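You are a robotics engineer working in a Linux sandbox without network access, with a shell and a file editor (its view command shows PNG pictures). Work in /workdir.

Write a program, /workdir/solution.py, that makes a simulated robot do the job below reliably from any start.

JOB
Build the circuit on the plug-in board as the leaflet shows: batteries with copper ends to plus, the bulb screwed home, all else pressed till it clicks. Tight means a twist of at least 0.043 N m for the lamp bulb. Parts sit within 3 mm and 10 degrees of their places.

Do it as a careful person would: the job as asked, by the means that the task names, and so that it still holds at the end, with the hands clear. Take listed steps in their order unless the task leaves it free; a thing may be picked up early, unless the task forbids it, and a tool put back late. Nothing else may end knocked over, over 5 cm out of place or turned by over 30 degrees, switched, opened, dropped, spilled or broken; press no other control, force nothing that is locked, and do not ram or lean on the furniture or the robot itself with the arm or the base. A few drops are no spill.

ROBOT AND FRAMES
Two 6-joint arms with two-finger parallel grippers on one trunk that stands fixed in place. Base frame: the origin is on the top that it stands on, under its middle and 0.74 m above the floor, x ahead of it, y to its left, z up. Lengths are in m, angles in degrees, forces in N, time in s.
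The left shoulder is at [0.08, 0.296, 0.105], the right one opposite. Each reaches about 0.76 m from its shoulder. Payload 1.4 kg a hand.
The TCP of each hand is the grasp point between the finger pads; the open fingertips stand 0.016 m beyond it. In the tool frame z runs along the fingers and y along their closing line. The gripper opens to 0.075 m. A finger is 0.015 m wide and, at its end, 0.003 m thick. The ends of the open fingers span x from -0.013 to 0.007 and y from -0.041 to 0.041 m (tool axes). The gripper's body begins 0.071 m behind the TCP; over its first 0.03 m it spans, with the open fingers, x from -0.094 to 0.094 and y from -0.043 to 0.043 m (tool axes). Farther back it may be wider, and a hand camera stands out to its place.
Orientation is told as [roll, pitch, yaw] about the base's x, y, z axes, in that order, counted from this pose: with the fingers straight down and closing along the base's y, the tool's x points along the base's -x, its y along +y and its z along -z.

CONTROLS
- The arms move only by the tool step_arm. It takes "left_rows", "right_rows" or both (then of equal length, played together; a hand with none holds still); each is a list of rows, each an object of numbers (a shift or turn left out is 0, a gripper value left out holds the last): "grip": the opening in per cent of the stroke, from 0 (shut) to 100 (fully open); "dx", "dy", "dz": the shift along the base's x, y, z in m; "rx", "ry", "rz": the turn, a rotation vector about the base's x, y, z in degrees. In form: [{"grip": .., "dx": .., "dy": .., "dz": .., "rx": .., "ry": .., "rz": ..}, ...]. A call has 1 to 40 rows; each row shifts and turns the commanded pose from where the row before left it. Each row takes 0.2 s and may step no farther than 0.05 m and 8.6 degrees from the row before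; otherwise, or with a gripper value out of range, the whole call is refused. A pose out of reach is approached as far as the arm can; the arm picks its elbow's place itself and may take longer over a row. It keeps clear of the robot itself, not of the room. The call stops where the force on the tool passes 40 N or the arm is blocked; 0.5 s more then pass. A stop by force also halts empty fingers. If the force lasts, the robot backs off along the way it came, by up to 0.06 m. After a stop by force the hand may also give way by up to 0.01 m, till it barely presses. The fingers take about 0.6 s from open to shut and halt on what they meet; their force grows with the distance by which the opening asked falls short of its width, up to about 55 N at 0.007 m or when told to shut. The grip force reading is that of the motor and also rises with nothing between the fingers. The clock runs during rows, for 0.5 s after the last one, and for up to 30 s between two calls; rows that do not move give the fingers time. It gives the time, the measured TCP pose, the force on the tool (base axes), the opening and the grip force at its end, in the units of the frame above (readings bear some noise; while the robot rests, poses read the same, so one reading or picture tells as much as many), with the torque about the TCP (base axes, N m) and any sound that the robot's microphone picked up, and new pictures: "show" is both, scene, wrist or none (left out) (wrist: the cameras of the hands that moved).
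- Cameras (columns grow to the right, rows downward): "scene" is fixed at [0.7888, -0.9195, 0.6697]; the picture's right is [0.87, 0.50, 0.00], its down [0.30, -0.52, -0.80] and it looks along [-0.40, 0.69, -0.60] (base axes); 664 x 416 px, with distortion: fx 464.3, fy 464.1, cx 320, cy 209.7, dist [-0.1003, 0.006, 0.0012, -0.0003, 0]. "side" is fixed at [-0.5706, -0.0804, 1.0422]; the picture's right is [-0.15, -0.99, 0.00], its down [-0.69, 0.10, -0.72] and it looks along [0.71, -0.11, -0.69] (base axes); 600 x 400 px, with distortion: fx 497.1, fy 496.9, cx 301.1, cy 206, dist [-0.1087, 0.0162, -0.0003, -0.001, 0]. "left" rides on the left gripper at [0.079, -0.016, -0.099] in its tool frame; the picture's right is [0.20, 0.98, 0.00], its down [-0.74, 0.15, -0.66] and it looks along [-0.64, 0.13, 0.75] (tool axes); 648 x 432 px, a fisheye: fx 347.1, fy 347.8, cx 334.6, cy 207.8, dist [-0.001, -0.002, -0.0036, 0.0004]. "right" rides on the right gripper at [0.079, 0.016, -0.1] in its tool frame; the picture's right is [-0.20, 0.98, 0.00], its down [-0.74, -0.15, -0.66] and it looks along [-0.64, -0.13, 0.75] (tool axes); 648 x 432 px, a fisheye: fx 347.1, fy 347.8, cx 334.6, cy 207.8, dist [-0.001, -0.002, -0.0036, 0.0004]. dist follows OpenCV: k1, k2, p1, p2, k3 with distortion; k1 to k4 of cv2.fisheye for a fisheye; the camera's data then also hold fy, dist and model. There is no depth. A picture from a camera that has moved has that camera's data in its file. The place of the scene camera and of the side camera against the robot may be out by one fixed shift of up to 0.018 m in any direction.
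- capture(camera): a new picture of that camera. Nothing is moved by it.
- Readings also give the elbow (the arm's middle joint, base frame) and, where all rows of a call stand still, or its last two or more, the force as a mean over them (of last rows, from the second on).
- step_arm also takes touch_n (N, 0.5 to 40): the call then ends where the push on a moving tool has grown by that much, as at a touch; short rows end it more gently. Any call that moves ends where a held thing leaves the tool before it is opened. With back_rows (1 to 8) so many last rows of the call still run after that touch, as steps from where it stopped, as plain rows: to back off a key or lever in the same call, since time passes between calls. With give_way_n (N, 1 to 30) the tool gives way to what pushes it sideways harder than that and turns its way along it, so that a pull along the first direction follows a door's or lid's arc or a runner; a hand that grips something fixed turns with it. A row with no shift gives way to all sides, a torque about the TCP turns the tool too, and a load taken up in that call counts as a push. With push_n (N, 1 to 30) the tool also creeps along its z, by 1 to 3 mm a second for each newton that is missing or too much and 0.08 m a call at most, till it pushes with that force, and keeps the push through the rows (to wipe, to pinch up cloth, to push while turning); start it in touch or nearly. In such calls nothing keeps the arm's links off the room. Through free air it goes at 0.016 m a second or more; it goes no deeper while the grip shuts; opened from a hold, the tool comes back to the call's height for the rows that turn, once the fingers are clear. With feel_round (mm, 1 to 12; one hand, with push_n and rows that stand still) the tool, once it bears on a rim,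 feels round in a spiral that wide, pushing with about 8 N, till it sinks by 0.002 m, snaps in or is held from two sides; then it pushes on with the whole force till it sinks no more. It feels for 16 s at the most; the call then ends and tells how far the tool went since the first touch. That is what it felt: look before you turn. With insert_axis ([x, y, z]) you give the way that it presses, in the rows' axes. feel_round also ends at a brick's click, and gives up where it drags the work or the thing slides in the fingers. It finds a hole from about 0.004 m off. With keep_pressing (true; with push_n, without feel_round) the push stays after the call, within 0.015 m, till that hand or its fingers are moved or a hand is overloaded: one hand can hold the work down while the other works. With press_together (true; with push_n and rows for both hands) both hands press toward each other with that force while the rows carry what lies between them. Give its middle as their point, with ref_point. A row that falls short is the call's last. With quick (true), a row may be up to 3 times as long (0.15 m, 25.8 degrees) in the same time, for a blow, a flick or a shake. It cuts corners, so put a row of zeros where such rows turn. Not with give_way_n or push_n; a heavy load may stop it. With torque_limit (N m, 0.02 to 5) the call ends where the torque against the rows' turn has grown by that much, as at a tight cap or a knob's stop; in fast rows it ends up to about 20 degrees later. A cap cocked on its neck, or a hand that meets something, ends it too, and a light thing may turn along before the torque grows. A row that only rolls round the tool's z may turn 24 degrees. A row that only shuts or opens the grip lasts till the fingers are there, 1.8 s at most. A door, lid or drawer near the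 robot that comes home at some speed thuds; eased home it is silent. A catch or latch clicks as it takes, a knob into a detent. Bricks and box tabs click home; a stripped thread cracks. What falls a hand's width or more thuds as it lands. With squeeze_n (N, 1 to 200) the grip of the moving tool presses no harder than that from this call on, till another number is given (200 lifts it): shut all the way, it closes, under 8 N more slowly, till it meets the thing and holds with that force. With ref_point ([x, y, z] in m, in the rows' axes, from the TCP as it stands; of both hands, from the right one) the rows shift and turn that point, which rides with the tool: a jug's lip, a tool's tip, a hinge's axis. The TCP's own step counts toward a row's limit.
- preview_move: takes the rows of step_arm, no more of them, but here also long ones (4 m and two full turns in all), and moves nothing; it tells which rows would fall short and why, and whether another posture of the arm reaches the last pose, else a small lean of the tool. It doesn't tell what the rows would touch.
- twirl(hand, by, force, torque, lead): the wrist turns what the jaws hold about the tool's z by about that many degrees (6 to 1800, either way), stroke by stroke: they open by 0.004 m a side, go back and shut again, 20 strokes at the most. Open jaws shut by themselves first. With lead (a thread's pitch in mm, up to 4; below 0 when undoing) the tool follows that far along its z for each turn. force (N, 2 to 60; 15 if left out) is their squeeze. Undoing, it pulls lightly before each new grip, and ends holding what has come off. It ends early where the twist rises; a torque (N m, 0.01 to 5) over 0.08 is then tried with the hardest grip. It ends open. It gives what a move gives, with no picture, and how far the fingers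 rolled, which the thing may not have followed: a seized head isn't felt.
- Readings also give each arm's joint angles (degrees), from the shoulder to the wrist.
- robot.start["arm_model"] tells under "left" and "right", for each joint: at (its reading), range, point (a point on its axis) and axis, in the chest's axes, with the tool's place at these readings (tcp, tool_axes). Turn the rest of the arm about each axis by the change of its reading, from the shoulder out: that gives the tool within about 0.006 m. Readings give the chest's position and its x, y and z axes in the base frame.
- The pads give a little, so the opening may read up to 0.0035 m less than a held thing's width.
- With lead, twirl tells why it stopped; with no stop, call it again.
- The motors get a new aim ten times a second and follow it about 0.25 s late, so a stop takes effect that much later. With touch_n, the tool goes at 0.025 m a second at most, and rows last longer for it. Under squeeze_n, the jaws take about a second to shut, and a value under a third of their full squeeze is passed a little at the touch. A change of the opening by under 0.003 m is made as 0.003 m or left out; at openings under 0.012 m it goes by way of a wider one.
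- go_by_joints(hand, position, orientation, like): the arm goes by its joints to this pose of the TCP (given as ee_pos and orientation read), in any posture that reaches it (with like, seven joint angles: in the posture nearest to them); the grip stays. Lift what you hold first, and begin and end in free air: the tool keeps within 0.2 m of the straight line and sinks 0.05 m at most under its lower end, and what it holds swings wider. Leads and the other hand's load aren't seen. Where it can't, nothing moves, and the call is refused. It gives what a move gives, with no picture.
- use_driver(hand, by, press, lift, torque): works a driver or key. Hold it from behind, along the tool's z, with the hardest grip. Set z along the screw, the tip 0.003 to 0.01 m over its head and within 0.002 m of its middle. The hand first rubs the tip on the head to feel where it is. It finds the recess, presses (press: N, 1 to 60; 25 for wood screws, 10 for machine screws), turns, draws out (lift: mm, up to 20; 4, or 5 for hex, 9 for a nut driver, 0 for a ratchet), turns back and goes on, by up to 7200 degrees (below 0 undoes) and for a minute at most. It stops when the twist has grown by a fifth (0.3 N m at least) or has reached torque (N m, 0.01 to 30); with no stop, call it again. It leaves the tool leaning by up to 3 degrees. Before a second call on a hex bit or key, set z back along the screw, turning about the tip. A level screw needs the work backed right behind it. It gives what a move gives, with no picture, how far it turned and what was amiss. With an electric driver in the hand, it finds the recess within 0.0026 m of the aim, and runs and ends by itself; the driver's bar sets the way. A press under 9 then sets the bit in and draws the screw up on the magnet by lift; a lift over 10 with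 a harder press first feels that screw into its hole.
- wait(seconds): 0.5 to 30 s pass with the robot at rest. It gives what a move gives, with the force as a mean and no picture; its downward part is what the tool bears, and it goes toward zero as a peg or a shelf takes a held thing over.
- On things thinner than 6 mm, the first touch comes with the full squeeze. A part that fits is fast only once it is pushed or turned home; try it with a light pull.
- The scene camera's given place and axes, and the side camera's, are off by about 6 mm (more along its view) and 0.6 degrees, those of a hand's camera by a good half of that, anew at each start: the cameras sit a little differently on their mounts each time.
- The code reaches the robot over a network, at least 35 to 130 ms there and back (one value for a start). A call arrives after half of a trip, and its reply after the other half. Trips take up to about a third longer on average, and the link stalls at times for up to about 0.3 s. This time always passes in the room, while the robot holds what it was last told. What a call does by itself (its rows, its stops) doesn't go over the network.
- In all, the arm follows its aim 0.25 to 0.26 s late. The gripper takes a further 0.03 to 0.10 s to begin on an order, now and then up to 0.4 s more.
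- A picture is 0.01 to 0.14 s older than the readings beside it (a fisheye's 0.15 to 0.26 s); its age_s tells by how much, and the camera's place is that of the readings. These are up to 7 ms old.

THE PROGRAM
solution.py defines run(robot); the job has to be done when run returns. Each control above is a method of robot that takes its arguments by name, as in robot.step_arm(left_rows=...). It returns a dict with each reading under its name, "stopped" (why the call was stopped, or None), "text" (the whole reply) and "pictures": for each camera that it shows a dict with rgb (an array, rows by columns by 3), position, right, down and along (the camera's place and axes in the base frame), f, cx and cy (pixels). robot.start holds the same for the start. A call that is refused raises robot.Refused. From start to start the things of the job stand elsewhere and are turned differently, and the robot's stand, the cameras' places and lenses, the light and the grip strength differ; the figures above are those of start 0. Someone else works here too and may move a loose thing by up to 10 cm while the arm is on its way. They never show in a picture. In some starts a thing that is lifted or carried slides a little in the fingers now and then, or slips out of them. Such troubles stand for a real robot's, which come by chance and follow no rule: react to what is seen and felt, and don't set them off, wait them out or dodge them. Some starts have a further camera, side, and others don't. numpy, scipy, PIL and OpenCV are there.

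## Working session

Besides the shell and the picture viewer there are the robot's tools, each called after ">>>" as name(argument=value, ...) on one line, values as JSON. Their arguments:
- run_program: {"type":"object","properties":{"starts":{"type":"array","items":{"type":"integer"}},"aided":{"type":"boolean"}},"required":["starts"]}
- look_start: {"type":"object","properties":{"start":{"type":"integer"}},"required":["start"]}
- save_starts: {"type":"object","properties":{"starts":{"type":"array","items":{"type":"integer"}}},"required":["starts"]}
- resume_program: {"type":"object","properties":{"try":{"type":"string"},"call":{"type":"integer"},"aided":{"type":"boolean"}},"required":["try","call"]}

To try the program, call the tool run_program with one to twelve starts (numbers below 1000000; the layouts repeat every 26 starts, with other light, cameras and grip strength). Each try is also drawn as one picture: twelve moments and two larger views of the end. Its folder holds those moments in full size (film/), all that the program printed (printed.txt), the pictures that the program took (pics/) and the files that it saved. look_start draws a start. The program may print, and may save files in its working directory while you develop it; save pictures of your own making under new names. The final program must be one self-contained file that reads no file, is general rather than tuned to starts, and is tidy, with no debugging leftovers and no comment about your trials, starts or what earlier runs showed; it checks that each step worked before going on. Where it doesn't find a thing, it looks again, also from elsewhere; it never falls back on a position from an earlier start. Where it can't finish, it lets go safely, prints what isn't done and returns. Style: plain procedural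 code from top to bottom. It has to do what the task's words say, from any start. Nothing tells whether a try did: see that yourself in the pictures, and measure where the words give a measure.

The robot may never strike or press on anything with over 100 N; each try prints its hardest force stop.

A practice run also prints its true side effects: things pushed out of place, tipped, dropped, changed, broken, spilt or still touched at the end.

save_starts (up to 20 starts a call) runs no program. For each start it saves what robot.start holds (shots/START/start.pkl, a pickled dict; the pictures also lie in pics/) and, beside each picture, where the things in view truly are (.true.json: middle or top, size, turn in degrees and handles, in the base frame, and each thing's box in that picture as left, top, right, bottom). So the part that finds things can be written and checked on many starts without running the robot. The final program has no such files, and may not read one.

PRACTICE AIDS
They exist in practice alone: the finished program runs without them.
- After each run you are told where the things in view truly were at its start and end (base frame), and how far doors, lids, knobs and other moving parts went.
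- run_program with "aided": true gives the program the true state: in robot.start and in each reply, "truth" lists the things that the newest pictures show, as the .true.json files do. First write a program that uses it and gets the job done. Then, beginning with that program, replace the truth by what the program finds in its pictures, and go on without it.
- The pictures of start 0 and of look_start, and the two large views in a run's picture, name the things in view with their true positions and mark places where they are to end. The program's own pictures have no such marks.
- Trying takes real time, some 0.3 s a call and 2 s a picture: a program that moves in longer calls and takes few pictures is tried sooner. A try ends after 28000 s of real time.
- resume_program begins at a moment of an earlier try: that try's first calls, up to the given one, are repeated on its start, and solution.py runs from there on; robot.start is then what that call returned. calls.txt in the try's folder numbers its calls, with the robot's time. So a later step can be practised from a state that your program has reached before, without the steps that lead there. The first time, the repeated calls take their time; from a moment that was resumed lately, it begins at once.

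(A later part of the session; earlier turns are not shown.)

```bash
cd /workdir/dev; cat p6_*.py p7_*.py
```

```text
# ---------------------------------------------------------------- looking and calibrating

ROUGH, FAIR, CLOSE = spread(15, 15, 15, 4, 4, 6), spread(8, 8, 4, 1, 1, 4), spread(3, 3, 2, 0.5, 0.5, 2)
BACKLASH = spread(0.7, 0.7, 0.7, 0.2, 0.2, 0.2)


def camera_mount(arm, errors):
    return arm.mount @ from_vector(errors[8:14])


def look(job, arm):
    picture = job.robot.capture(camera=arm.hand)["pictures"][arm.hand]
    return make_view(picture, arm.pose @ camera_mount(arm, arm.errors), hand_shapes(arm.pose, arm.gap))


def fixed_views(job):
    for name, pose in job.cameras.items():
        yield make_view(job.robot.capture(camera=name)["pictures"][name], pose)


def weights(information, floor):
    return np.linalg.cholesky(np.linalg.inv(4 * np.linalg.inv(information + 1e-2 * np.eye(6)) + np.diag(floor ** 2))).T


def level(pose):
    return shift(pose[0, 3], pose[1, 3]) @ turn("z", heading(pose))


def calibrate(job, arm):
    """Finds the errors of the arm with which all sightings of a landmark agree and lie flat on the table."""
    marks = {mark: level(true_tool(arm.hand, q, arm.errors) @ camera_mount(arm, arm.errors) @ seen)
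             for mark, q, seen, _ in arm.sightings}
    size = len(ARM_DOUBT)

    def misses(unknowns):
        errors, moves = unknowns[:size] * ARM_DOUBT, dict(zip(marks, unknowns[size:].reshape(-1, 3)))
        mount = camera_mount(arm, errors)
        out = [unknowns[:size]]
        for mark, q, seen, weight in arm.sightings:
            landmark = marks[mark] @ shift(*moves[mark][:2] / 100) @ turn("z", moves[mark][2])
            out.append(weight @ to_vector(inverse(landmark) @ true_tool(arm.hand, q, errors) @ mount @ seen))
        return np.concatenate(out)

    start = np.r_[arm.errors / ARM_DOUBT, np.zeros(3 * len(marks))]
    arm.errors = least_squares(misses, start, loss="soft_l1", f_scale=2, max_nfev=12, ftol=1e-4).x[:size] * ARM_DOUBT
    take_reading(job, job.reading)


def learn(job, arm, view, thing, found):
    """Adds a sighting of a thing that stands on the table to the arm's calibration."""
    seen = inverse(view.pose) @ found.pose
    arm.sightings.append((thing.mark, arm.q, seen, weights(found.information, BACKLASH)))
    calibrate(job, arm)
    view.pose, view.hand = arm.pose @ camera_mount(arm, arm.errors), hand_shapes(arm.pose, arm.gap)
    thing.pose = view.pose @ seen


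def merit(found):
    return found.share * found.colour * np.sqrt(found.count)


def credible(found):
    return found is not None and found.count > 45 and found.share > 0.45 and found.colour > 0.45


def refit(view, pose, members, doubt, others=(), span=0):
    """Fits a group that is expected within so many pixels of a pose, and judges its colours too."""
    start = aligned(view, pose, members, others, span) if span else pose
    reaches = (16, 10, 6, 4, 3, 2) if doubt[5] > 0.1 and doubt[0] > 0.01 else (7, 5, 3, 2, 2) if view.fisheye else (4, 3, 2)
    found = fit(view, start, members, doubt, others, reaches)
    found.colour = colour_match(view, found.pose, members, others)
    return found


def detect(view, members, doubt, others=(), near=None, within=0.15, hints=()):
    """The best pose on the table for a group in this picture; None if it isn't there."""
    poses = candidates(view, members, 4, near, within)
    poses += [poses[0] @ turn("z", 180)] + [aligned(view, hint, members, others, 70) for hint in hints]
    found = max((refit(view, pose, members, doubt, others) for pose in poses), key=merit)
    return found if credible(found) else None


def stocked(kind):
    return [(np.eye(4), SHAPES[kind])] + [(shift(x / 1000, y / 1000, z / 1000), SHAPES[part])
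                                          for part, x, y, z in SEATS[kind]]


def new_landmark(job, thing):
    """From here on, sightings of this thing aren't compared with the earlier ones."""
    job.landmarks += 1
    thing.mark = job.landmarks


def vantages(job, arm, point, distances=(0.2, 0.25, 0.32)):
    """Free postures over all low things from which the hand's camera looks at a point, the best first."""
    walls, out = obstacles(job, arm), []
    for distance, tilt, side in product(distances, (0, 12, 25, 40), range(-80, 81, 20)):
        tool = shift(*point) @ turn("z", bearing_of(arm, point) + side) @ turn("y", -tilt) @ FINGERS_DOWN
        tool = tool @ shift(*-(arm.mount[:3, 3] + distance * np.array([-0.42, 0, 0.91])))
        q = posture(arm, tool, 5.0)
        if q is not None and tool[2, 3] > 0.12 and clearance(walls, arm, q, arm.gap) > 0.02:
            out.append((tilt + abs(side) / 2 + 300 * abs(distance - distances[0]), q))
    return [q for _, q in sorted(out, key=lambda pair: pair[0])]


def views_from(job, arm, postures):
    for q in postures:
        try:
            travel(job, arm, q)
        except Trouble:
            continue
        yield look(job, arm)


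def lookouts(arm):
    """Postures close to the arm's foot, from where it points now toward the other arm."""
    poses = [shift(*arm_foot(arm.hand)[:2], 0.15) @ turn("z", -SIDE[arm.hand] * inward) @ shift(0.18) @ turn("y", -8)
             for inward in np.arange(arm.q[0], 60, 30)]
    return [posture(arm, pose @ FINGERS_DOWN) for pose in poses]


def assume_leaflet(job, board):
    """Keeps the arm out of all the room behind the board till the leaflet has been seen."""
    job.things = [thing for thing in job.things if thing.kind != "leaflet"]
    for x in (-0.06, 0.06):
        new_thing(job, "leaflet", level(board) @ shift(x, 0.21))


def find_board(job, views):
    """Finds the board with the camera of the nearer hand, and gives that arm."""
    guesses = [found.pose for view in views if (found := detect(view, stocked("board"), ON_TABLE))][:1]
    middle = guesses[0][:3, 3] if guesses else np.array([0.3, -0.01, 0])
    for arm in sorted(job.arms.values(), key=lambda arm: np.linalg.norm(middle - arm_foot(arm.hand))):
        postures = lookouts(arm)
        hints = [guess @ turn("z", yaw + off) for guess in guesses for yaw in (0, 180) for off in (-5, 0, 5)]
        if guesses:
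            assume_leaflet(job, max(hints[1::3], key=lambda hint: hint[:3, 1] @ (middle - arm_foot(arm.hand))))
            postures = vantages(job, arm, middle, (0.27, 0.22, 0.32))[:3] + postures
        for view in views_from(job, arm, postures):
            found = detect(view, stocked("board"), ROUGH, hints=hints)
            if found and found.count > 400:
                job.board = new_thing(job, "board", found.pose)
                new_landmark(job, job.board)
                learn(job, arm, view, job.board, found)
                assume_leaflet(job, job.board.pose)
                return arm
        travel(job, arm, raised_posture(arm))
    raise Trouble("the board can't be found")


def study_board(job, arm):
    """Calibrates the arm with pictures of the board from postures as different as can be; gives these pictures."""
    board, views, chosen = job.board, [], [arm.q]
    choices = np.array([q for x in (-0.07, 0.07) for y in (-0.04, 0.03)
                        for q in vantages(job, arm, carry(board.pose, (x, y, 0.02)), (0.22, 0.3))])
    for _ in range(12):
        novelty = np.linalg.norm((choices[:, None] - np.array(chosen)) * (2, 1, 1, 1, 1, 0.6), axis=2).min(1)
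        chosen.append(choices[novelty.argmax()])
    for view in views_from(job, arm, chosen[1:]):
        found = refit(view, board.pose, group(job, board), ROUGH, span=60)
        if credible(found):
            learn(job, arm, view, board, found)
            views.append((view, inverse(board.pose) @ view.pose))
        if len(views) >= 7:
            break
    for view, from_board in views:
        view.hand = [(board.pose @ from_board @ inverse(view.pose) @ pose, shape) for pose, shape in view.hand]
        view.pose = board.pose @ from_board
    return [view for view, _ in views]


def tie_cameras(job, views):
    """Shifts the fixed cameras so that they see the board where the hand's camera does."""
    for name, view in zip(job.cameras, views):
        found = detect(view, stocked("board"), ON_TABLE, near=job.board.pose[:3, 3], within=0.08)
        if found:
            seen = min((level(found.pose) @ turn("z", yaw) for yaw in (0, 180)), key=lambda pose: apart(pose, job.board.pose)[1])
            job.cameras[name] = view.pose = level(job.board.pose) @ inverse(seen) @ view.pose


def find_leaflet(job, views):
    behind, best = level(job.board.pose) @ shift(y=0.26), []
    for view in views:
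        found = detect(view, stocked("leaflet"), FAIR if view.fisheye else ON_TABLE, near=behind[:3, 3], within=0.22)
        if found and apart(found.pose, behind)[1] < 45:
            best.append(found)
    if best:
        job.things = [thing for thing in job.things if thing.kind != "leaflet"]
        new_thing(job, "leaflet", level(max(best, key=merit).pose))


def search_views(job, arm, near=None):
    """Ever more pictures: of a given place, from the fixed cameras, and of all the table within reach."""
    if near is not None:
        yield from views_from(job, arm, vantages(job, arm, near, (0.3, 0.25, 0.2))[:1])
    travel(job, arm, raised_posture(arm))
    yield from list(fixed_views(job))
    foot, ahead = arm_foot(arm.hand) * (1, 1, 0), bearing_of(arm, job.board.pose[:3, 3])
    points = [foot + carry(turn("z", ahead + side), (radius, 0, 0.02))
              for radius in (0.25, 0.42, 0.6) for side in range(-75, 76, 25)]
    points.sort(key=lambda point: np.linalg.norm(point - (job.board.pose[:3, 3] if near is None else near)))
    for point in points:
        yield from views_from(job, arm, vantages(job, arm, point, (0.3, 0.25, 0.2))[:1])


def find_holders(job, arm, views):
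    missing = [kind for kind in SEATS if SEATS[kind] and all(thing.kind != kind for thing in job.things)]
    for view in chain(views, search_views(job, arm)) if missing else ():
        for kind in list(missing):
            found = detect(view, stocked(kind), FAIR if view.fisheye else ON_TABLE)
            if found and found.share > 0.55 and found.colour > 0.55:
                holder = new_thing(job, kind, level(found.pose))
                new_landmark(job, holder)
                for (offset, _), (part, *_) in zip(stocked(kind)[1:], SEATS[kind]):
                    new_thing(job, part, offset, holder)
                missing.remove(kind)
        if not missing:
            return


def survey(job):
    """Finds everything and calibrates the arm that is to work; gives that arm."""
    for arm in job.arms.values():
        move(job, arm, raised_posture(arm), pace=0.04)
    views = list(fixed_views(job))
    arm = find_board(job, views)
    close_views = study_board(job, arm)
    tie_cameras(job, views)
    find_leaflet(job, views + close_views)
    find_holders(job, arm, views + close_views)
    return arm


# ---------------------------------------------------------------- keeping track of things

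def root(thing):
    return thing if thing.base is None else root(thing.base)


def plain(found):
    return credible(found) and found.share > 0.65


def follow(job, view, thing):
    """Corrects the pose of the board or a holder from a picture; gives the fit, or None if the thing isn't seen."""
    members, others = group(job, thing), scene(job, family(job, thing))
    found = refit(view, thing.pose, members, CLOSE, others)
    if not plain(found):
        found = max(found, refit(view, thing.pose, members, FAIR, others, span=40), key=merit)
    if not plain(found):
        moved = detect(view, members, FAIR, others, near=thing.pose[:3, 3])
        if moved and merit(moved) > 1.15 * merit(found) and apart(moved.pose, thing.pose)[1] < 80:
            found = moved
    if not credible(found):
        return None
    thing.pose = found.pose
    return found


def refit_part(job, view, part, frame, doubt, span=0):
    """Fits a part with a doubt that is told in the axes of another frame."""
    offset = inverse(frame) @ place(part)
    found = refit(view, frame, [(offset, SHAPES[part.kind])], doubt, scene(job, [part]), span)
    found.pose = found.pose @ offset
    return found


def inspect(job, arm, thing):
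    """Makes sure of where the board or a holder stands, from close by."""
    for view in chain(views_from(job, arm, vantages(job, arm, thing.pose[:3, 3])[:1]),
                      search_views(job, arm, thing.pose[:3, 3])):
        if not view.fisheye:
            found = detect(view, group(job, thing), ON_TABLE, near=thing.pose[:3, 3], within=0.2)
            postures = vantages(job, arm, found.pose[:3, 3])[:1] if found else []
            thing.pose = level(found.pose) if found else thing.pose
            view = next(views_from(job, arm, postures), None)
        if view and (found := follow(job, view, thing)):
            new_landmark(job, thing)
            learn(job, arm, view, thing, found)
            thing.sure = True
            for other in job.things:
                if other.kind in SEATS and other is not thing and in_picture(view, project(view, other.pose[:3, 3]), 40):
                    found = refit(view, other.pose, group(job, other), FAIR, scene(job, family(job, other)), span=20)
                    other.pose = found.pose if plain(found) else other.pose
            return
    raise Trouble(f"the {thing.kind} can't be found")


# ---------------------------------------------------------------- choosing a grip

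BLOCKS = ("switch", "lamp", "motor", "buzzer", "link")
PAD = 0.007  # the middle of the pads' touch lies so far beyond the TCP
BRUSH = 0.004  # open fingertips may be aimed so far into the top that a part lies on
LEAD_IN = np.array([0.5, 0, 0, 0, 0.7, 0.7])  # joints that hardly turn come from one side, which takes up their play


def grips(kind):
    """Ways to hold a part.

    Each has the tool's pose in the part's frame, a skew that the closing fingers take out, the width held, the opening
    to come with and a cost.
    """
    tilts, skews, pad = range(-140, 141, 5), [0], shift(z=-PAD)
    if kind in BLOCKS:
        spots = [(shift(z=0.0125) @ turn("z", yaw), 0.022, 0.038, 0) for yaw in (0, 180)]
        spots += [(shift(z=0.0125) @ turn("z", yaw), 0.05, 0.064, 25) for yaw in (90, 270)]
    elif kind == "battery":
        tilts, skews = range(-60, 61, 5), (0, -7, 7, -14, 14)
        spots = [(shift(x) @ turn("x", roll) @ turn("z", yaw) @ shift(z=0.004), 0.0135, 0.024, 1500 * abs(x))
                 for x in (0, -0.005, 0.005) for roll in range(-60, 61, 5) for yaw in (0, 180)]
        spots += [(shift(z=0.003) @ turn("z", yaw), 0.0486, 0.062, 25) for yaw in (90, 270)]
    elif kind == "bulb":
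        pad = shift(0.003, 0, -0.004)
        spots = [(shift(z=0.0253) @ turn("z", yaw), 0.02, 0.036, 0) for yaw in range(0, 360, 15)]
    else:
        tilts = range(-80, 81, 5)
        spots = [(shift(z=0.0185) @ turn("z", yaw), 0.0145, 0.03, 0) for yaw in range(0, 360, 15)]
    tools = [turn("y", tilt) @ FINGERS_DOWN @ pad for tilt in tilts]
    return [SimpleNamespace(tool=spot @ tool, skew=skew, width=width, opening=opening, cost=cost + extra)
            for skew, extra in ((turn("z", angle), 3 * abs(angle)) for angle in skews)
            for spot, width, opening, cost in spots for tool in tools]


def likenesses(kind, pose):
    """All the poses in which a part is the same as in this one."""
    if kind in BLOCKS:
        return [pose, pose @ turn("z", 180)]
    return [pose @ turn("x" if kind == "battery" else "z", angle) for angle in range(0, 360, 10)]


def slant(tool):
    return np.degrees(np.arccos(np.clip(-tool[2, 2], -1, 1)))


def short_of(arm, tool, way, share):
    """The posture so many times the way back from a pose."""
    q = posture(arm, shift(*(way * share)) @ tool, -2.0)
    return None if q is None else q + LEAD_IN * share


def approach(walls, arm, tool, opening, lift):
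    """The way by which the open fingers best come to a pose that the tool can be lifted from, and its cost."""
    q, best = posture(arm, tool), None
    if q is None or posture(arm, shift(z=lift) @ tool, 0.0) is None:
        return None
    room = clearance(walls, arm, q, opening, grace=BRUSH)
    for back in (-tool[:3, 2], tool[:3, :3] @ (tool[2, :3] * (1, 0, 1))) if room > 0.0005 else ():
        way = back * 0.03 / max(back[2], 0.5 * np.linalg.norm(back))
        postures = np.array([q] + [p for share in (0.3, 0.7, 1.4) if (p := short_of(arm, tool, way, share)) is not None])
        if len(postures) == 4:
            least = min(room, *(clearance(walls, arm, p, opening, grace=BRUSH) for p in postures[1:]))
            margin = np.minimum(postures - JOINT_LOW, JOINT_HIGH - postures).min()
            cost = slant(tool) + 2 * max(0, 6 - margin) + 5000 * max(0, 0.006 - least) + abs(q[5]) / 30
            if least > 0.0005 and (best is None or cost < best.cost - 1):
                best = SimpleNamespace(way=way, cost=cost)
    return best


def plan_setting(walls, arm, tool, opening, goals, limit=100):
    """Of several poses for a part that is held with the tool at this pose in its frame, the least awkward."""
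    best = None
    for goal in sorted(goals, key=lambda goal: slant(goal @ tool)):
        if slant(goal @ tool) > min(65, limit if best is None else best.cost):
            break
        setting = approach(walls, arm, goal @ tool, opening, 0.035)
        if setting and setting.cost < (limit if best is None else best.cost):
            best, setting.goal = setting, goal
    return best


def plan_grip(job, arm, part, goals=()):
    """The least awkward grip with which a part can be taken and set down at one of these poses; None if there's none."""
    put(part, max(likenesses(part.kind, place(part)), key=lambda pose: round(pose[2, 2], 3)), part.base)
    walls, start, best = obstacles(job, arm, [part]), place(part), None
    for least, grip in sorted(((slant(start @ grip.skew @ grip.tool) + grip.cost, grip) for grip in grips(part.kind)),
                              key=lambda pair: pair[0]):
        if least > (120 if best is None else best.cost):
            break
        tool = start @ grip.skew @ grip.tool
        if any(distance < 0.004 and angle < 9 for distance, angle in (apart(tool, other) for other in part.failed)):
            continue
        taking = approach(walls, arm, tool, grip.opening, 0.012)
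        spare = 0 if taking is None else (200 if best is None else best.cost) - grip.cost - taking.cost
        if spare > 0 and goals:
            setting = plan_setting(walls, arm, grip.tool, grip.opening, goals, 2 * spare)
            spare = 0 if setting is None else spare - setting.cost / 2
        if spare > 0:
            grip.way, grip.cost = taking.way, (200 if best is None else best.cost) - spare
            best = grip
    return best
```

```bash
cd /workdir/dev; cat p8_*.py p9*.py
```

```text
# ---------------------------------------------------------------- taking a part and setting it down

FIRM, SLIPPED = spread(0.7, 1, 0.7, 0.1, 0.15, 0.1), spread(5, 1.5, 5, 0.3, 12, 0.3)
LYING, SEATED = spread(4, 4, 2, 3, 3, 6), spread(0.5, 0.5, 2.5, 0.5, 0.5, 1)
RIM = {"battery": 0.013, "bulb": 0.010, "propeller": 0.009, **dict.fromkeys(BLOCKS, 0.012)}  # first touch over the seat
SQUEEZE = {"bulb": 15}
HOVER = np.array([0, 0, 0.018])
TRIALS = np.array([(0, 0), (0, 0), (0, 0), (1.3, 0), (-1.3, 0), (0, 1.3), (0, -1.3), (2.4, 0), (-2.4, 0)]) / 1000


def keep_in_sight(job, view, thing):
    """Follows the board or a holder; a move that is more than a correction calls for a new plan."""
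    before = thing.pose
    if not follow(job, view, thing):
        thing.sure = False
        raise Trouble(f"the {thing.kind} isn't where it was")
    distance, angle = apart(before, thing.pose)
    if distance > 0.012 or angle > 8:
        raise Trouble(f"the {thing.kind} has moved")


def watch(job, arm, part):
    """Corrects the pose of a part that the hand is about to take."""
    view = look(job, arm)
    if part.base is not None:
        keep_in_sight(job, view, root(part))
    doubt = SEATED if part.seated else LYING if part.base is None else CLOSE
    found = refit_part(job, view, part, shift(*place(part)[:3, 3]), doubt)
    if found.count > 25 and found.share < 0.35 and found.colour < 0.6 or found.count > 60 and found.colour < 0.15:
        raise lose(job, part, "isn't where it was")
    if (doubt is not CLOSE or part.kind == "battery") and found.share > 0.38:
        put(part, found.pose, part.base)


def take(job, arm, part, grip):
    """Closes the fingers on a part."""
    def spot():
        return place(part) @ grip.skew @ grip.tool

    open_to(job, arm, grip.opening)
    part.failed.append(spot())
    travel(job, arm, short_of(arm, spot(), grip.way, 1.4))
    part.failed.pop()
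    watch(job, arm, part)
    move(job, arm, short_of(arm, spot(), grip.way, 0.7))
    watch(job, arm, part)
    move(job, arm, short_of(arm, spot(), grip.way, 0.35), short_of(arm, spot(), grip.way, 0))
    if apart(spot(), arm.pose)[0] > 0.0025:
        slide(job, arm, spot())
    if apart(spot(), arm.pose)[0] < 0.01:
        play(job, arm, [{"grip": 0}, {}], squeeze_n=SQUEEZE.get(part.kind, 200))
        root(part).sure &= heading(grip.skew) == 0
    if abs(arm.gap - grip.width + 0.001) > 0.003:
        part.failed.append(spot())
        part.sure = root(part).sure = False
        let_go(job, arm, grip.opening, grip.way)
        raise Trouble(f"the {part.kind} couldn't be gripped")
    miss = to_vector(inverse(spot()) @ arm.pose) * (1, 0, 1, 0, 1, 0)
    part.pose, part.base, part.grip, part.askew = inverse(grip.tool @ from_vector(miss)), arm, grip, False
    arm.aim = arm.q


def let_go(job, arm, opening, way):
    """Opens the fingers and draws them back."""
    for part in held(job, arm):
        put(part, place(part), None)
    open_to(job, arm, opening)
    arm.aim = arm.q
    postures = [q for share in (0.4, 0.8, 1.2) if (q := posture(arm, shift(*(way * share)) @ arm.pose, -2.0)) is not None]
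    move(job, arm, *postures or [arm.q - (0, 4, 0, 0, 0, 0)])


def leave_in_seat(job, arm, part, seat):
    height = 0 if part.home else height_over(job, seat, place(part))
    pose = min(likenesses(part.kind, shift(z=height) @ seat), key=lambda pose: apart(job.board.pose @ pose, place(part))[1])
    part.pose, part.base = pose, job.board
    let_go(job, arm, part.grip.opening, part.grip.way)


def lift(job, arm):
    postures = [q for height in (0.012, 0.024, 0.036) if (q := posture(arm, shift(z=height) @ arm.pose, -2.0)) is not None]
    last = postures[-1] if postures else arm.q
    move(job, arm, *postures, last - (0, 3 - len(postures), 0, 0, 0, 0))


def see_in_hand(job, arm, view, part, wary):
    """The pose of the held part; one that has slid in the fingers calls for a new plan."""
    def support(found):
        return found.share ** 2 * found.count

    pad, known = arm.pose @ shift(z=PAD), part.pose
    firm = slipped = refit_part(job, view, part, pad, FIRM)
    for angle, span in product((0, -15, 15, -30, 30, -45, 45), (0, 30)) if firm.share < 0.45 or wary else ():
        part.pose = shift(z=PAD) @ turn("y", angle) @ shift(z=-PAD) @ known
        slipped = max(slipped, refit_part(job, view, part, pad, SLIPPED, span), key=support)
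    part.pose = known
    if slipped.share > 0.45 and support(slipped) > (1.4 if wary else 2) * support(firm) + 5:
        put(part, slipped.pose, arm)
        raise Trouble(f"the {part.kind} has slid in the fingers")
    if firm.count > 25 and firm.share < 0.25 and firm.colour < 0.5:
        part.askew = True
        raise Trouble(f"the {part.kind} isn't held as it should be")
    return firm.pose


def height_over(job, seat, pose):
    return (inverse(job.board.pose) @ pose)[2, 3] - seat[2, 3]


def insert(job, arm, part, goal):
    """Brings the held part over a pose on the board and lowers it till it has entered."""
    rim, in_hand, aside = RIM[part.kind], part.pose, (0, 0)

    def entry():
        return shift(*aside) @ job.board.pose @ shift(z=rim) @ goal @ inverse(in_hand)

    def sight(wary=False):
        view = look(job, arm)
        keep_in_sight(job, view, job.board)
        return view, see_in_hand(job, arm, view, part, wary)

    travel(job, arm, short_of(arm, entry(), HOVER, 1.4))
    in_hand = inverse(arm.pose) @ sight()[1]
    for misses, trial in enumerate(TRIALS):
        aside = turn("z", heading(arm.pose))[:2, :2] @ trial
        move(job, arm, short_of(arm, entry(), HOVER, 0.6))
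        in_hand = inverse(arm.pose) @ sight(misses == 7)[1]
        for share in (0.35, 0.15):
            move(job, arm, short_of(arm, entry(), HOVER, share))
        job.sounds = ""
        move(job, arm, short_of(arm, entry(), HOVER, 0), posture(arm, shift(z=-0.009) @ entry(), -2.0), pace=0.004,
             touching=True)
        if height_over(job, goal, arm.pose @ in_hand) < rim - 0.003:
            part.pose, part.seated = in_hand, True
            return
        view, seen = sight()
        line = seen[:3, 3] - view.pose[:3, 3]
        if line[2] < -0.4 * np.linalg.norm(line):
            seen = shift(*(line * np.clip((rim - height_over(job, goal, seen)) / line[2], -0.04, 0.04))) @ seen
        put(part, seen, arm)
        in_hand = part.pose
        move(job, arm, short_of(arm, entry(), HOVER, 1.2))
    part.askew = True
    raise Trouble(f"the {part.kind} doesn't enter its seat")


# ---------------------------------------------------------------- pressing and screwing home

STIFFNESS = np.array([80, 80, 80, 10, 10, 10])  # of the joints, in N m per rad
NOTCH = 7  # degrees between the postures of a stroke


def straining(arm, q, force):
    """How far past a posture the joints have to be aimed to press straight down with this force."""
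    heights = np.array([carry(tool_pose(arm.hand, q + step), (0, 0, PAD))[2] for step in np.radians(1) * np.eye(7, 6)])
    return np.degrees(force * (heights[6] - heights[:6]) / np.radians(np.radians(1)) / STIFFNESS)


def press_home(job, arm, part, seat):
    """Presses the held part down ever harder till it clicks; tells whether it did."""
    home = posture(arm, shift(z=-height_over(job, seat, place(part))) @ arm.pose, -2.0)
    for force in (14, 22, 29, 35):
        if "snap" in job.sounds or home is None:
            break
        if not move(job, arm, home + straining(arm, home, force), pace=0.02, touching=True):
            break
    slide(job, arm, shift(z=0.001) @ true_tool(arm.hand, arm.q if home is None else home, arm.errors), pace=0.03)
    return "snap" in job.sounds


def stroke(job, arm, bulb, tool, sink=0.0):
    """Postures that turn the tool clockwise round the seated bulb as far as it can go."""
    walls, postures = obstacles(job, arm, [bulb]), []
    axis = job.board.pose @ shift(*carry(inverse(job.board.pose) @ place(bulb), (0, 0, 0.025)))
    for angle in range(0, 240, NOTCH):
        q = posture(arm, axis @ turn("z", -angle) @ shift(z=-sink * (1 + angle / 800)) @ inverse(axis) @ tool, 0.0)
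        if q is None or angle and (abs(q - postures[-1]).max() > 15 or clearance(walls, arm, q, bulb.grip.opening) < 0.002):
            break
        postures.append(q)
    return postures


def turning_grip(job, arm, bulb):
    """The upright grip on the seated bulb from which the longest stroke can be made."""
    walls, plans = obstacles(job, arm, [bulb]), []
    for grip in grips("bulb"):
        tool = place(bulb) @ grip.tool
        if slant(tool) < 3 and (taking := approach(walls, arm, tool, grip.opening, 0.012)):
            grip.way, grip.cost = taking.way, -len(stroke(job, arm, bulb, tool))
            plans.append(grip)
    if not plans:
        raise Trouble("the bulb can't be gripped from above")
    return min(plans, key=lambda grip: grip.cost)


def twist(job, arm, bulb, leg):
    """Makes a stroke, so many notches at a time; gives the angle and whether the pads began to wander on the glass."""
    postures, middle = stroke(job, arm, bulb, arm.pose, 0.003), (0, 0, 0.025)
    start = carry(place(bulb), middle)
    for done in range(0, len(postures), leg):
        move(job, arm, *postures[done:done + leg], touching=True)
        if abs((carry(place(bulb), middle) - start) @ level(arm.pose)[:3, 0]) > 0.004:
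            return NOTCH * done, True
    return NOTCH * len(postures), False


def screw_home(job, arm, bulb, seat):
    """Screws the held bulb in, stroke by stroke, till it sinks no more and the pads slip on it; tells whether it did."""
    record, turned, slips = [], 0, 0
    for _ in range(16):
        height = height_over(job, seat, place(bulb))
        low = bool(record) and height < 0.002
        stays = any(turned - angle > 350 and before - height < 0.0007 for angle, before in record[1:])
        record.append((turned, height))
        angle, slipped = twist(job, arm, bulb, 2 if height < 0.0022 else 12)
        turned, slips = turned + angle, slips + (slipped and height < 0.001)
        if low and (stays or slips >= 2):
            return True
        leave_in_seat(job, arm, bulb, seat)
        take(job, arm, bulb, turning_grip(job, arm, bulb))
    return False


# ---------------------------------------------------------------- parts that have gone astray

ASTRAY = spread(12, 12, 3, 12, 12, 20)
ROLLS = {"battery": [0], "bulb": [0, 77], "propeller": [0, 30, 130, 180], **dict.fromkeys(BLOCKS, [0, 55, 90, 135, 180])}


def corners_of(kind, pose):
    return carry(pose, np.vstack([part.corners for part in SHAPES[kind]]))


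def resting(kind, attitude, spot):
    """The pose in which a part that is turned like this rests on a spot."""
    corners = corners_of(kind, attitude)
    return shift(*spot - np.r_[(corners.min(0) + corners.max(0))[:2] / 2, corners[:, 2].min()]) @ attitude


def ground_under(job, point):
    top = np.array([point[0], point[1], 0.1])
    return max(0.0, 0.1 - cast(top, np.array([[0.0, 0, -1]]), scene(job))[0][0])


def patches(job, arm, view, kind, near):
    """Spots where the picture shows a part's colour that no known thing accounts for, the likeliest first."""
    colour, eye = SHAPES[kind][0].colour, view.pose[:3, 3]
    pixels = np.stack(np.meshgrid(*(np.arange(side) for side in view.size)), -1)[::2, ::2]
    lines = sight_lines(view, pixels)
    distance, seen = cast(eye, lines, [*scene(job), *view.hand])
    distance = np.minimum(distance, eye[2] / np.maximum(-lines[:, 2], 1e-3))
    reachable = np.linalg.norm((eye + lines * distance[:, None] - arm_foot(arm.hand))[:, :2], axis=1) < 0.82
    alike = (likeness(TONES, colour) > 0.05) & ~np.isin(NAMES, ("table", "wood", "white")) | (np.array(NAMES) == "hand")
    known = cv2.dilate(np.uint8(alike[seen] | ~reachable).reshape(pixels.shape[:2]), np.ones((5, 5), np.uint8))
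    odd = np.linalg.norm(view.tone - tone(cv2.medianBlur(np.uint8(view.rgb), 151 if view.fisheye else 41)), axis=2) > 0.025
    mask = np.uint8((odd & (likeness(view.tone, colour) > 0.1))[::2, ::2] & (known == 0))
    mask = cv2.morphologyEx(mask, cv2.MORPH_OPEN, np.ones((3, 3) if view.fisheye else (2, 2), np.uint8))
    _, _, statistics, middles = cv2.connectedComponentsWithStats(mask)
    usual, spots = np.prod(np.sort(np.ptp(SHAPES[kind][0].corners, axis=0))[1:]), []
    for area, middle in zip(statistics[1:, cv2.CC_STAT_AREA], middles[1:]):
        ground = ground_under(job, on_level(view, 2 * middle, 0.03))
        point = on_level(view, 2 * middle, ground + 0.01)
        size = np.log(area * (2 * np.linalg.norm(point - eye) / view.focal[0]) ** 2 / usual)
        if -2 < size < 1.6:
            spots.append((abs(size) + 4 * np.linalg.norm((point - near)[:2]), point - (0, 0, 0.01)))
    return [spot for _, spot in sorted(spots, key=lambda pair: pair[0])]


def identify(job, view, part, spot, seat):
    """Fits a part to a spot in all the ways it may lie, and in its holder or seat; tells whether it is there."""
    attitudes = [turn("x", roll) for roll in ROLLS[part.kind]] + [turn("y", 90)] * (part.kind in BLOCKS)
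    guesses = [(resting(part.kind, turn("z", yaw) @ attitude, spot), None, ASTRAY)
               for attitude in attitudes for yaw in range(0, 360, 30)]
    guesses += [(shift(z=0.003) @ seat @ turn("z", yaw), job.board, SEATED)
                for yaw in (range(0, 120, 10) if part.kind == "propeller" else [0])]
    fits = []
    for part.pose, part.base, doubt in guesses + [(*part.origin, CLOSE)]:
        if np.linalg.norm((place(part)[:3, 3] - spot)[:2]) < 0.04:
            found = refit_part(job, view, part, shift(*corners_of(part.kind, place(part)).mean(0)), doubt)
            fits.append((merit(found) * (1 if part.base is None else 1.15), found, part.base))
    _, found, base = max(fits, key=lambda entry: entry[0])
    if found.count < 30 or found.share < 0.55 or found.colour < 0.55:
        return False
    put(part, found.pose, base)
    part.seated = base is job.board
    return True


def find_part(job, arm, part, seat):
    near, visited = place(part)[:3, 3] * (1, 1, 0) + (0, 0, 0.02), []
    for view in search_views(job, arm, near):
        for spot in patches(job, arm, view, part.kind, near)[:4]:
            if any(np.linalg.norm(spot - other) < 0.015 for other in visited):
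                continue
            visited.append(spot)
            for close in views_from(job, arm, vantages(job, arm, spot, (0.18, 0.24, 0.3))[:1]):
                if in_picture(close, project(close, job.board.pose[:3, 3]), 60):
                    follow(job, close, job.board)
                for point in patches(job, arm, close, part.kind, spot)[:2]:
                    if identify(job, close, part, point, seat):
                        job.things.append(part)
                        return
    put(part, shift(*near), None)
    raise Trouble(f"the {part.kind} can't be found")


def free_spot(job, arm):
    """A bare spot between the things and the robot, where the table is sure to be."""
    corners = [corners_of(thing.kind, place(thing))[:, :2] for thing in job.things if thing.kind in SEATS]
    hull = ConvexHull(np.vstack(corners + [arm_foot(hand)[:2] for hand in SIDE])).equations
    points = np.pad(TABLE[::3, ::3].reshape(-1, 2), ((0, 0), (0, 1)))
    room = np.minimum(distances(obstacles(job, arm), points + (0, 0, 0.005)), 0.02 - (points[:, :2] @ hull[:, :2].T + hull[:, 2]).max(1))
    radius = np.linalg.norm((points - arm_foot(arm.hand))[:, :2], axis=1)
    return points[(np.minimum(room, 0.09) - 0.3 * np.maximum(abs(radius - 0.34) - 0.06, 0)).argmax()]


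def set_down(job, arm, part, goals=()):
    """Lays the held part on the table in one of these poses, or else turned as little as may be."""
    spot, attitude = free_spot(job, arm), shift(*-place(part)[:3, 3]) @ place(part)
    anyhow = [resting(part.kind, turn("z", yaw) @ turn("y", lean) @ attitude, spot)
              for yaw in range(0, 360, 20) for lean in (0, -30, 30)]
    walls, tool = obstacles(job, arm), inverse(part.pose)
    setting = plan_setting(walls, arm, tool, part.grip.opening, goals, 200) or plan_setting(walls, arm, tool, part.grip.opening, anyhow, 200)
    if setting is None:
        raise Trouble(f"there is no place for the {part.kind}")
    travel(job, arm, short_of(arm, setting.goal @ tool, HOVER, 1.8))
    move(job, arm, short_of(arm, setting.goal @ tool, HOVER, 0.6))
    slide(job, arm, shift(z=-0.002) @ setting.goal @ tool, pace=0.004)
    let_go(job, arm, part.grip.opening, setting.way)
    lose(job, part, "has been laid down")


def turn_over(job, arm, part, goals):
    """Lays a part that can't be taken straight to its seat on a free spot, in a pose that is closer to that."""
    spot, pose, base = free_spot(job, arm), part.pose, part.base
    roll = {"battery": 0, "bulb": 77, "propeller": 0}.get(part.kind, 90)
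    stations, handy = [resting(part.kind, turn("z", yaw) @ turn("x", roll), spot) for yaw in range(0, 360, 20)], []
    for part.pose, part.base in product(stations, [None]):
        handy += [part.pose] if plan_grip(job, arm, part, goals) else []
    part.pose, part.base = pose, base
    for choices in (handy, stations):
        choices = [pose for station in choices for pose in likenesses(part.kind, station)]
        if choices and (grip := plan_grip(job, arm, part, choices)):
            take(job, arm, part, grip)
            lift(job, arm)
            return set_down(job, arm, part, choices)
    raise Trouble(f"the {part.kind} can't be gripped")


# ---------------------------------------------------------------- the job

# The leaflet's steps, each with the part's place on the board and its height over the board's top when home (mm).
STEPS = [("battery", -12, 69, 11.4), ("battery", -74, 69, 11.4), ("switch", 68, 69, 0), ("lamp", 48, 23, 0),
         ("link", -48, 23, 0), ("link", 48, -23, 0), ("motor", -48, -23, 0), ("buzzer", 48, -69, 0), ("link", -48, -69, 0),
         ("bulb", 48, 23, 21), ("propeller", -48, -23, 47)]


def fetch(job, arm, kind, seat):
    """Takes a part of this kind: one that is seated or astray before those in the holders; None if it needs turning."""
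    find_holders(job, arm, [])
    parts = [thing for thing in job.things if thing.kind == kind and not thing.home]
    parts = [part for part in parts if part.seated] or [part for part in parts if part.base is None] or parts
    if not parts:
        raise Trouble(f"there is no {kind}")
    for stand in [root(part) for part in parts]:
        if not stand.sure and stand.kind in SEATS:
            inspect(job, arm, stand)
    goals = likenesses(kind, job.board.pose @ seat)
    for arm.slack in (0.0, 0.004, 0.009) if parts[0].base else (0.0,):
        plans = [(grip, part) for part in parts if (grip := plan_grip(job, arm, part, goals))]
        if plans:
            grip, part = min(plans, key=lambda plan: plan[0].cost)
            take(job, arm, part, grip)
            if not part.seated:
                lift(job, arm)
            return part
    return turn_over(job, arm, parts[0], goals)


def advance(job, arm, kind, seat):
    """Takes a part as far toward its seat as one grip allows; tells whether it is home."""
    part = held(job, arm)[0] if held(job, arm) else fetch(job, arm, kind, seat)
    if part is None:
        return False
    regripped, arm.slack = part.seated, 0.0
    if not part.seated:
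        if not job.board.sure:
            inspect(job, arm, job.board)
        goals = likenesses(kind, job.board.pose @ seat)
        setting = plan_setting(obstacles(job, arm), arm, inverse(part.pose), part.grip.opening, goals, 200)
        if setting is None or part.askew:
            set_down(job, arm, part)
            return False
        part.grip.way = setting.way
        insert(job, arm, part, inverse(job.board.pose) @ setting.goal)
    if kind == "bulb":
        part.home = screw_home(job, arm, part, seat)
    elif slant(arm.pose) < 14 or regripped:
        part.home = press_home(job, arm, part, seat)
        part.presses += 1
    else:
        slide(job, arm, arm.pose)
    leave_in_seat(job, arm, part, seat)
    watch(job, arm, part)
    part.home |= part.presses > 3 and height_over(job, seat, place(part)) < 0.0012
    return part.home


def install(job, arm, kind, seat):
    """Gets a part home, whatever happens on the way; tells whether that worked."""
    job.sounds = ""
    for _ in range(14):
        try:
            while job.lost:
                find_part(job, arm, job.lost[0], seat)
                job.lost.pop(0)
            if advance(job, arm, kind, seat):
                return True
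        except (Trouble, job.robot.Refused) as trouble:
            print(f"{trouble}; trying again")
    return False


def run(robot):
    job = new_job(robot)
    arm = survey(job)
    job.board.sure = True
    for kind, x, y, z in STEPS:
        if not install(job, arm, kind, shift(x / 1000, y / 1000, (BOARD_TOP + z) / 1000)):
            print("not done", kind)
            break
    travel(job, arm, raised_posture(arm))
```

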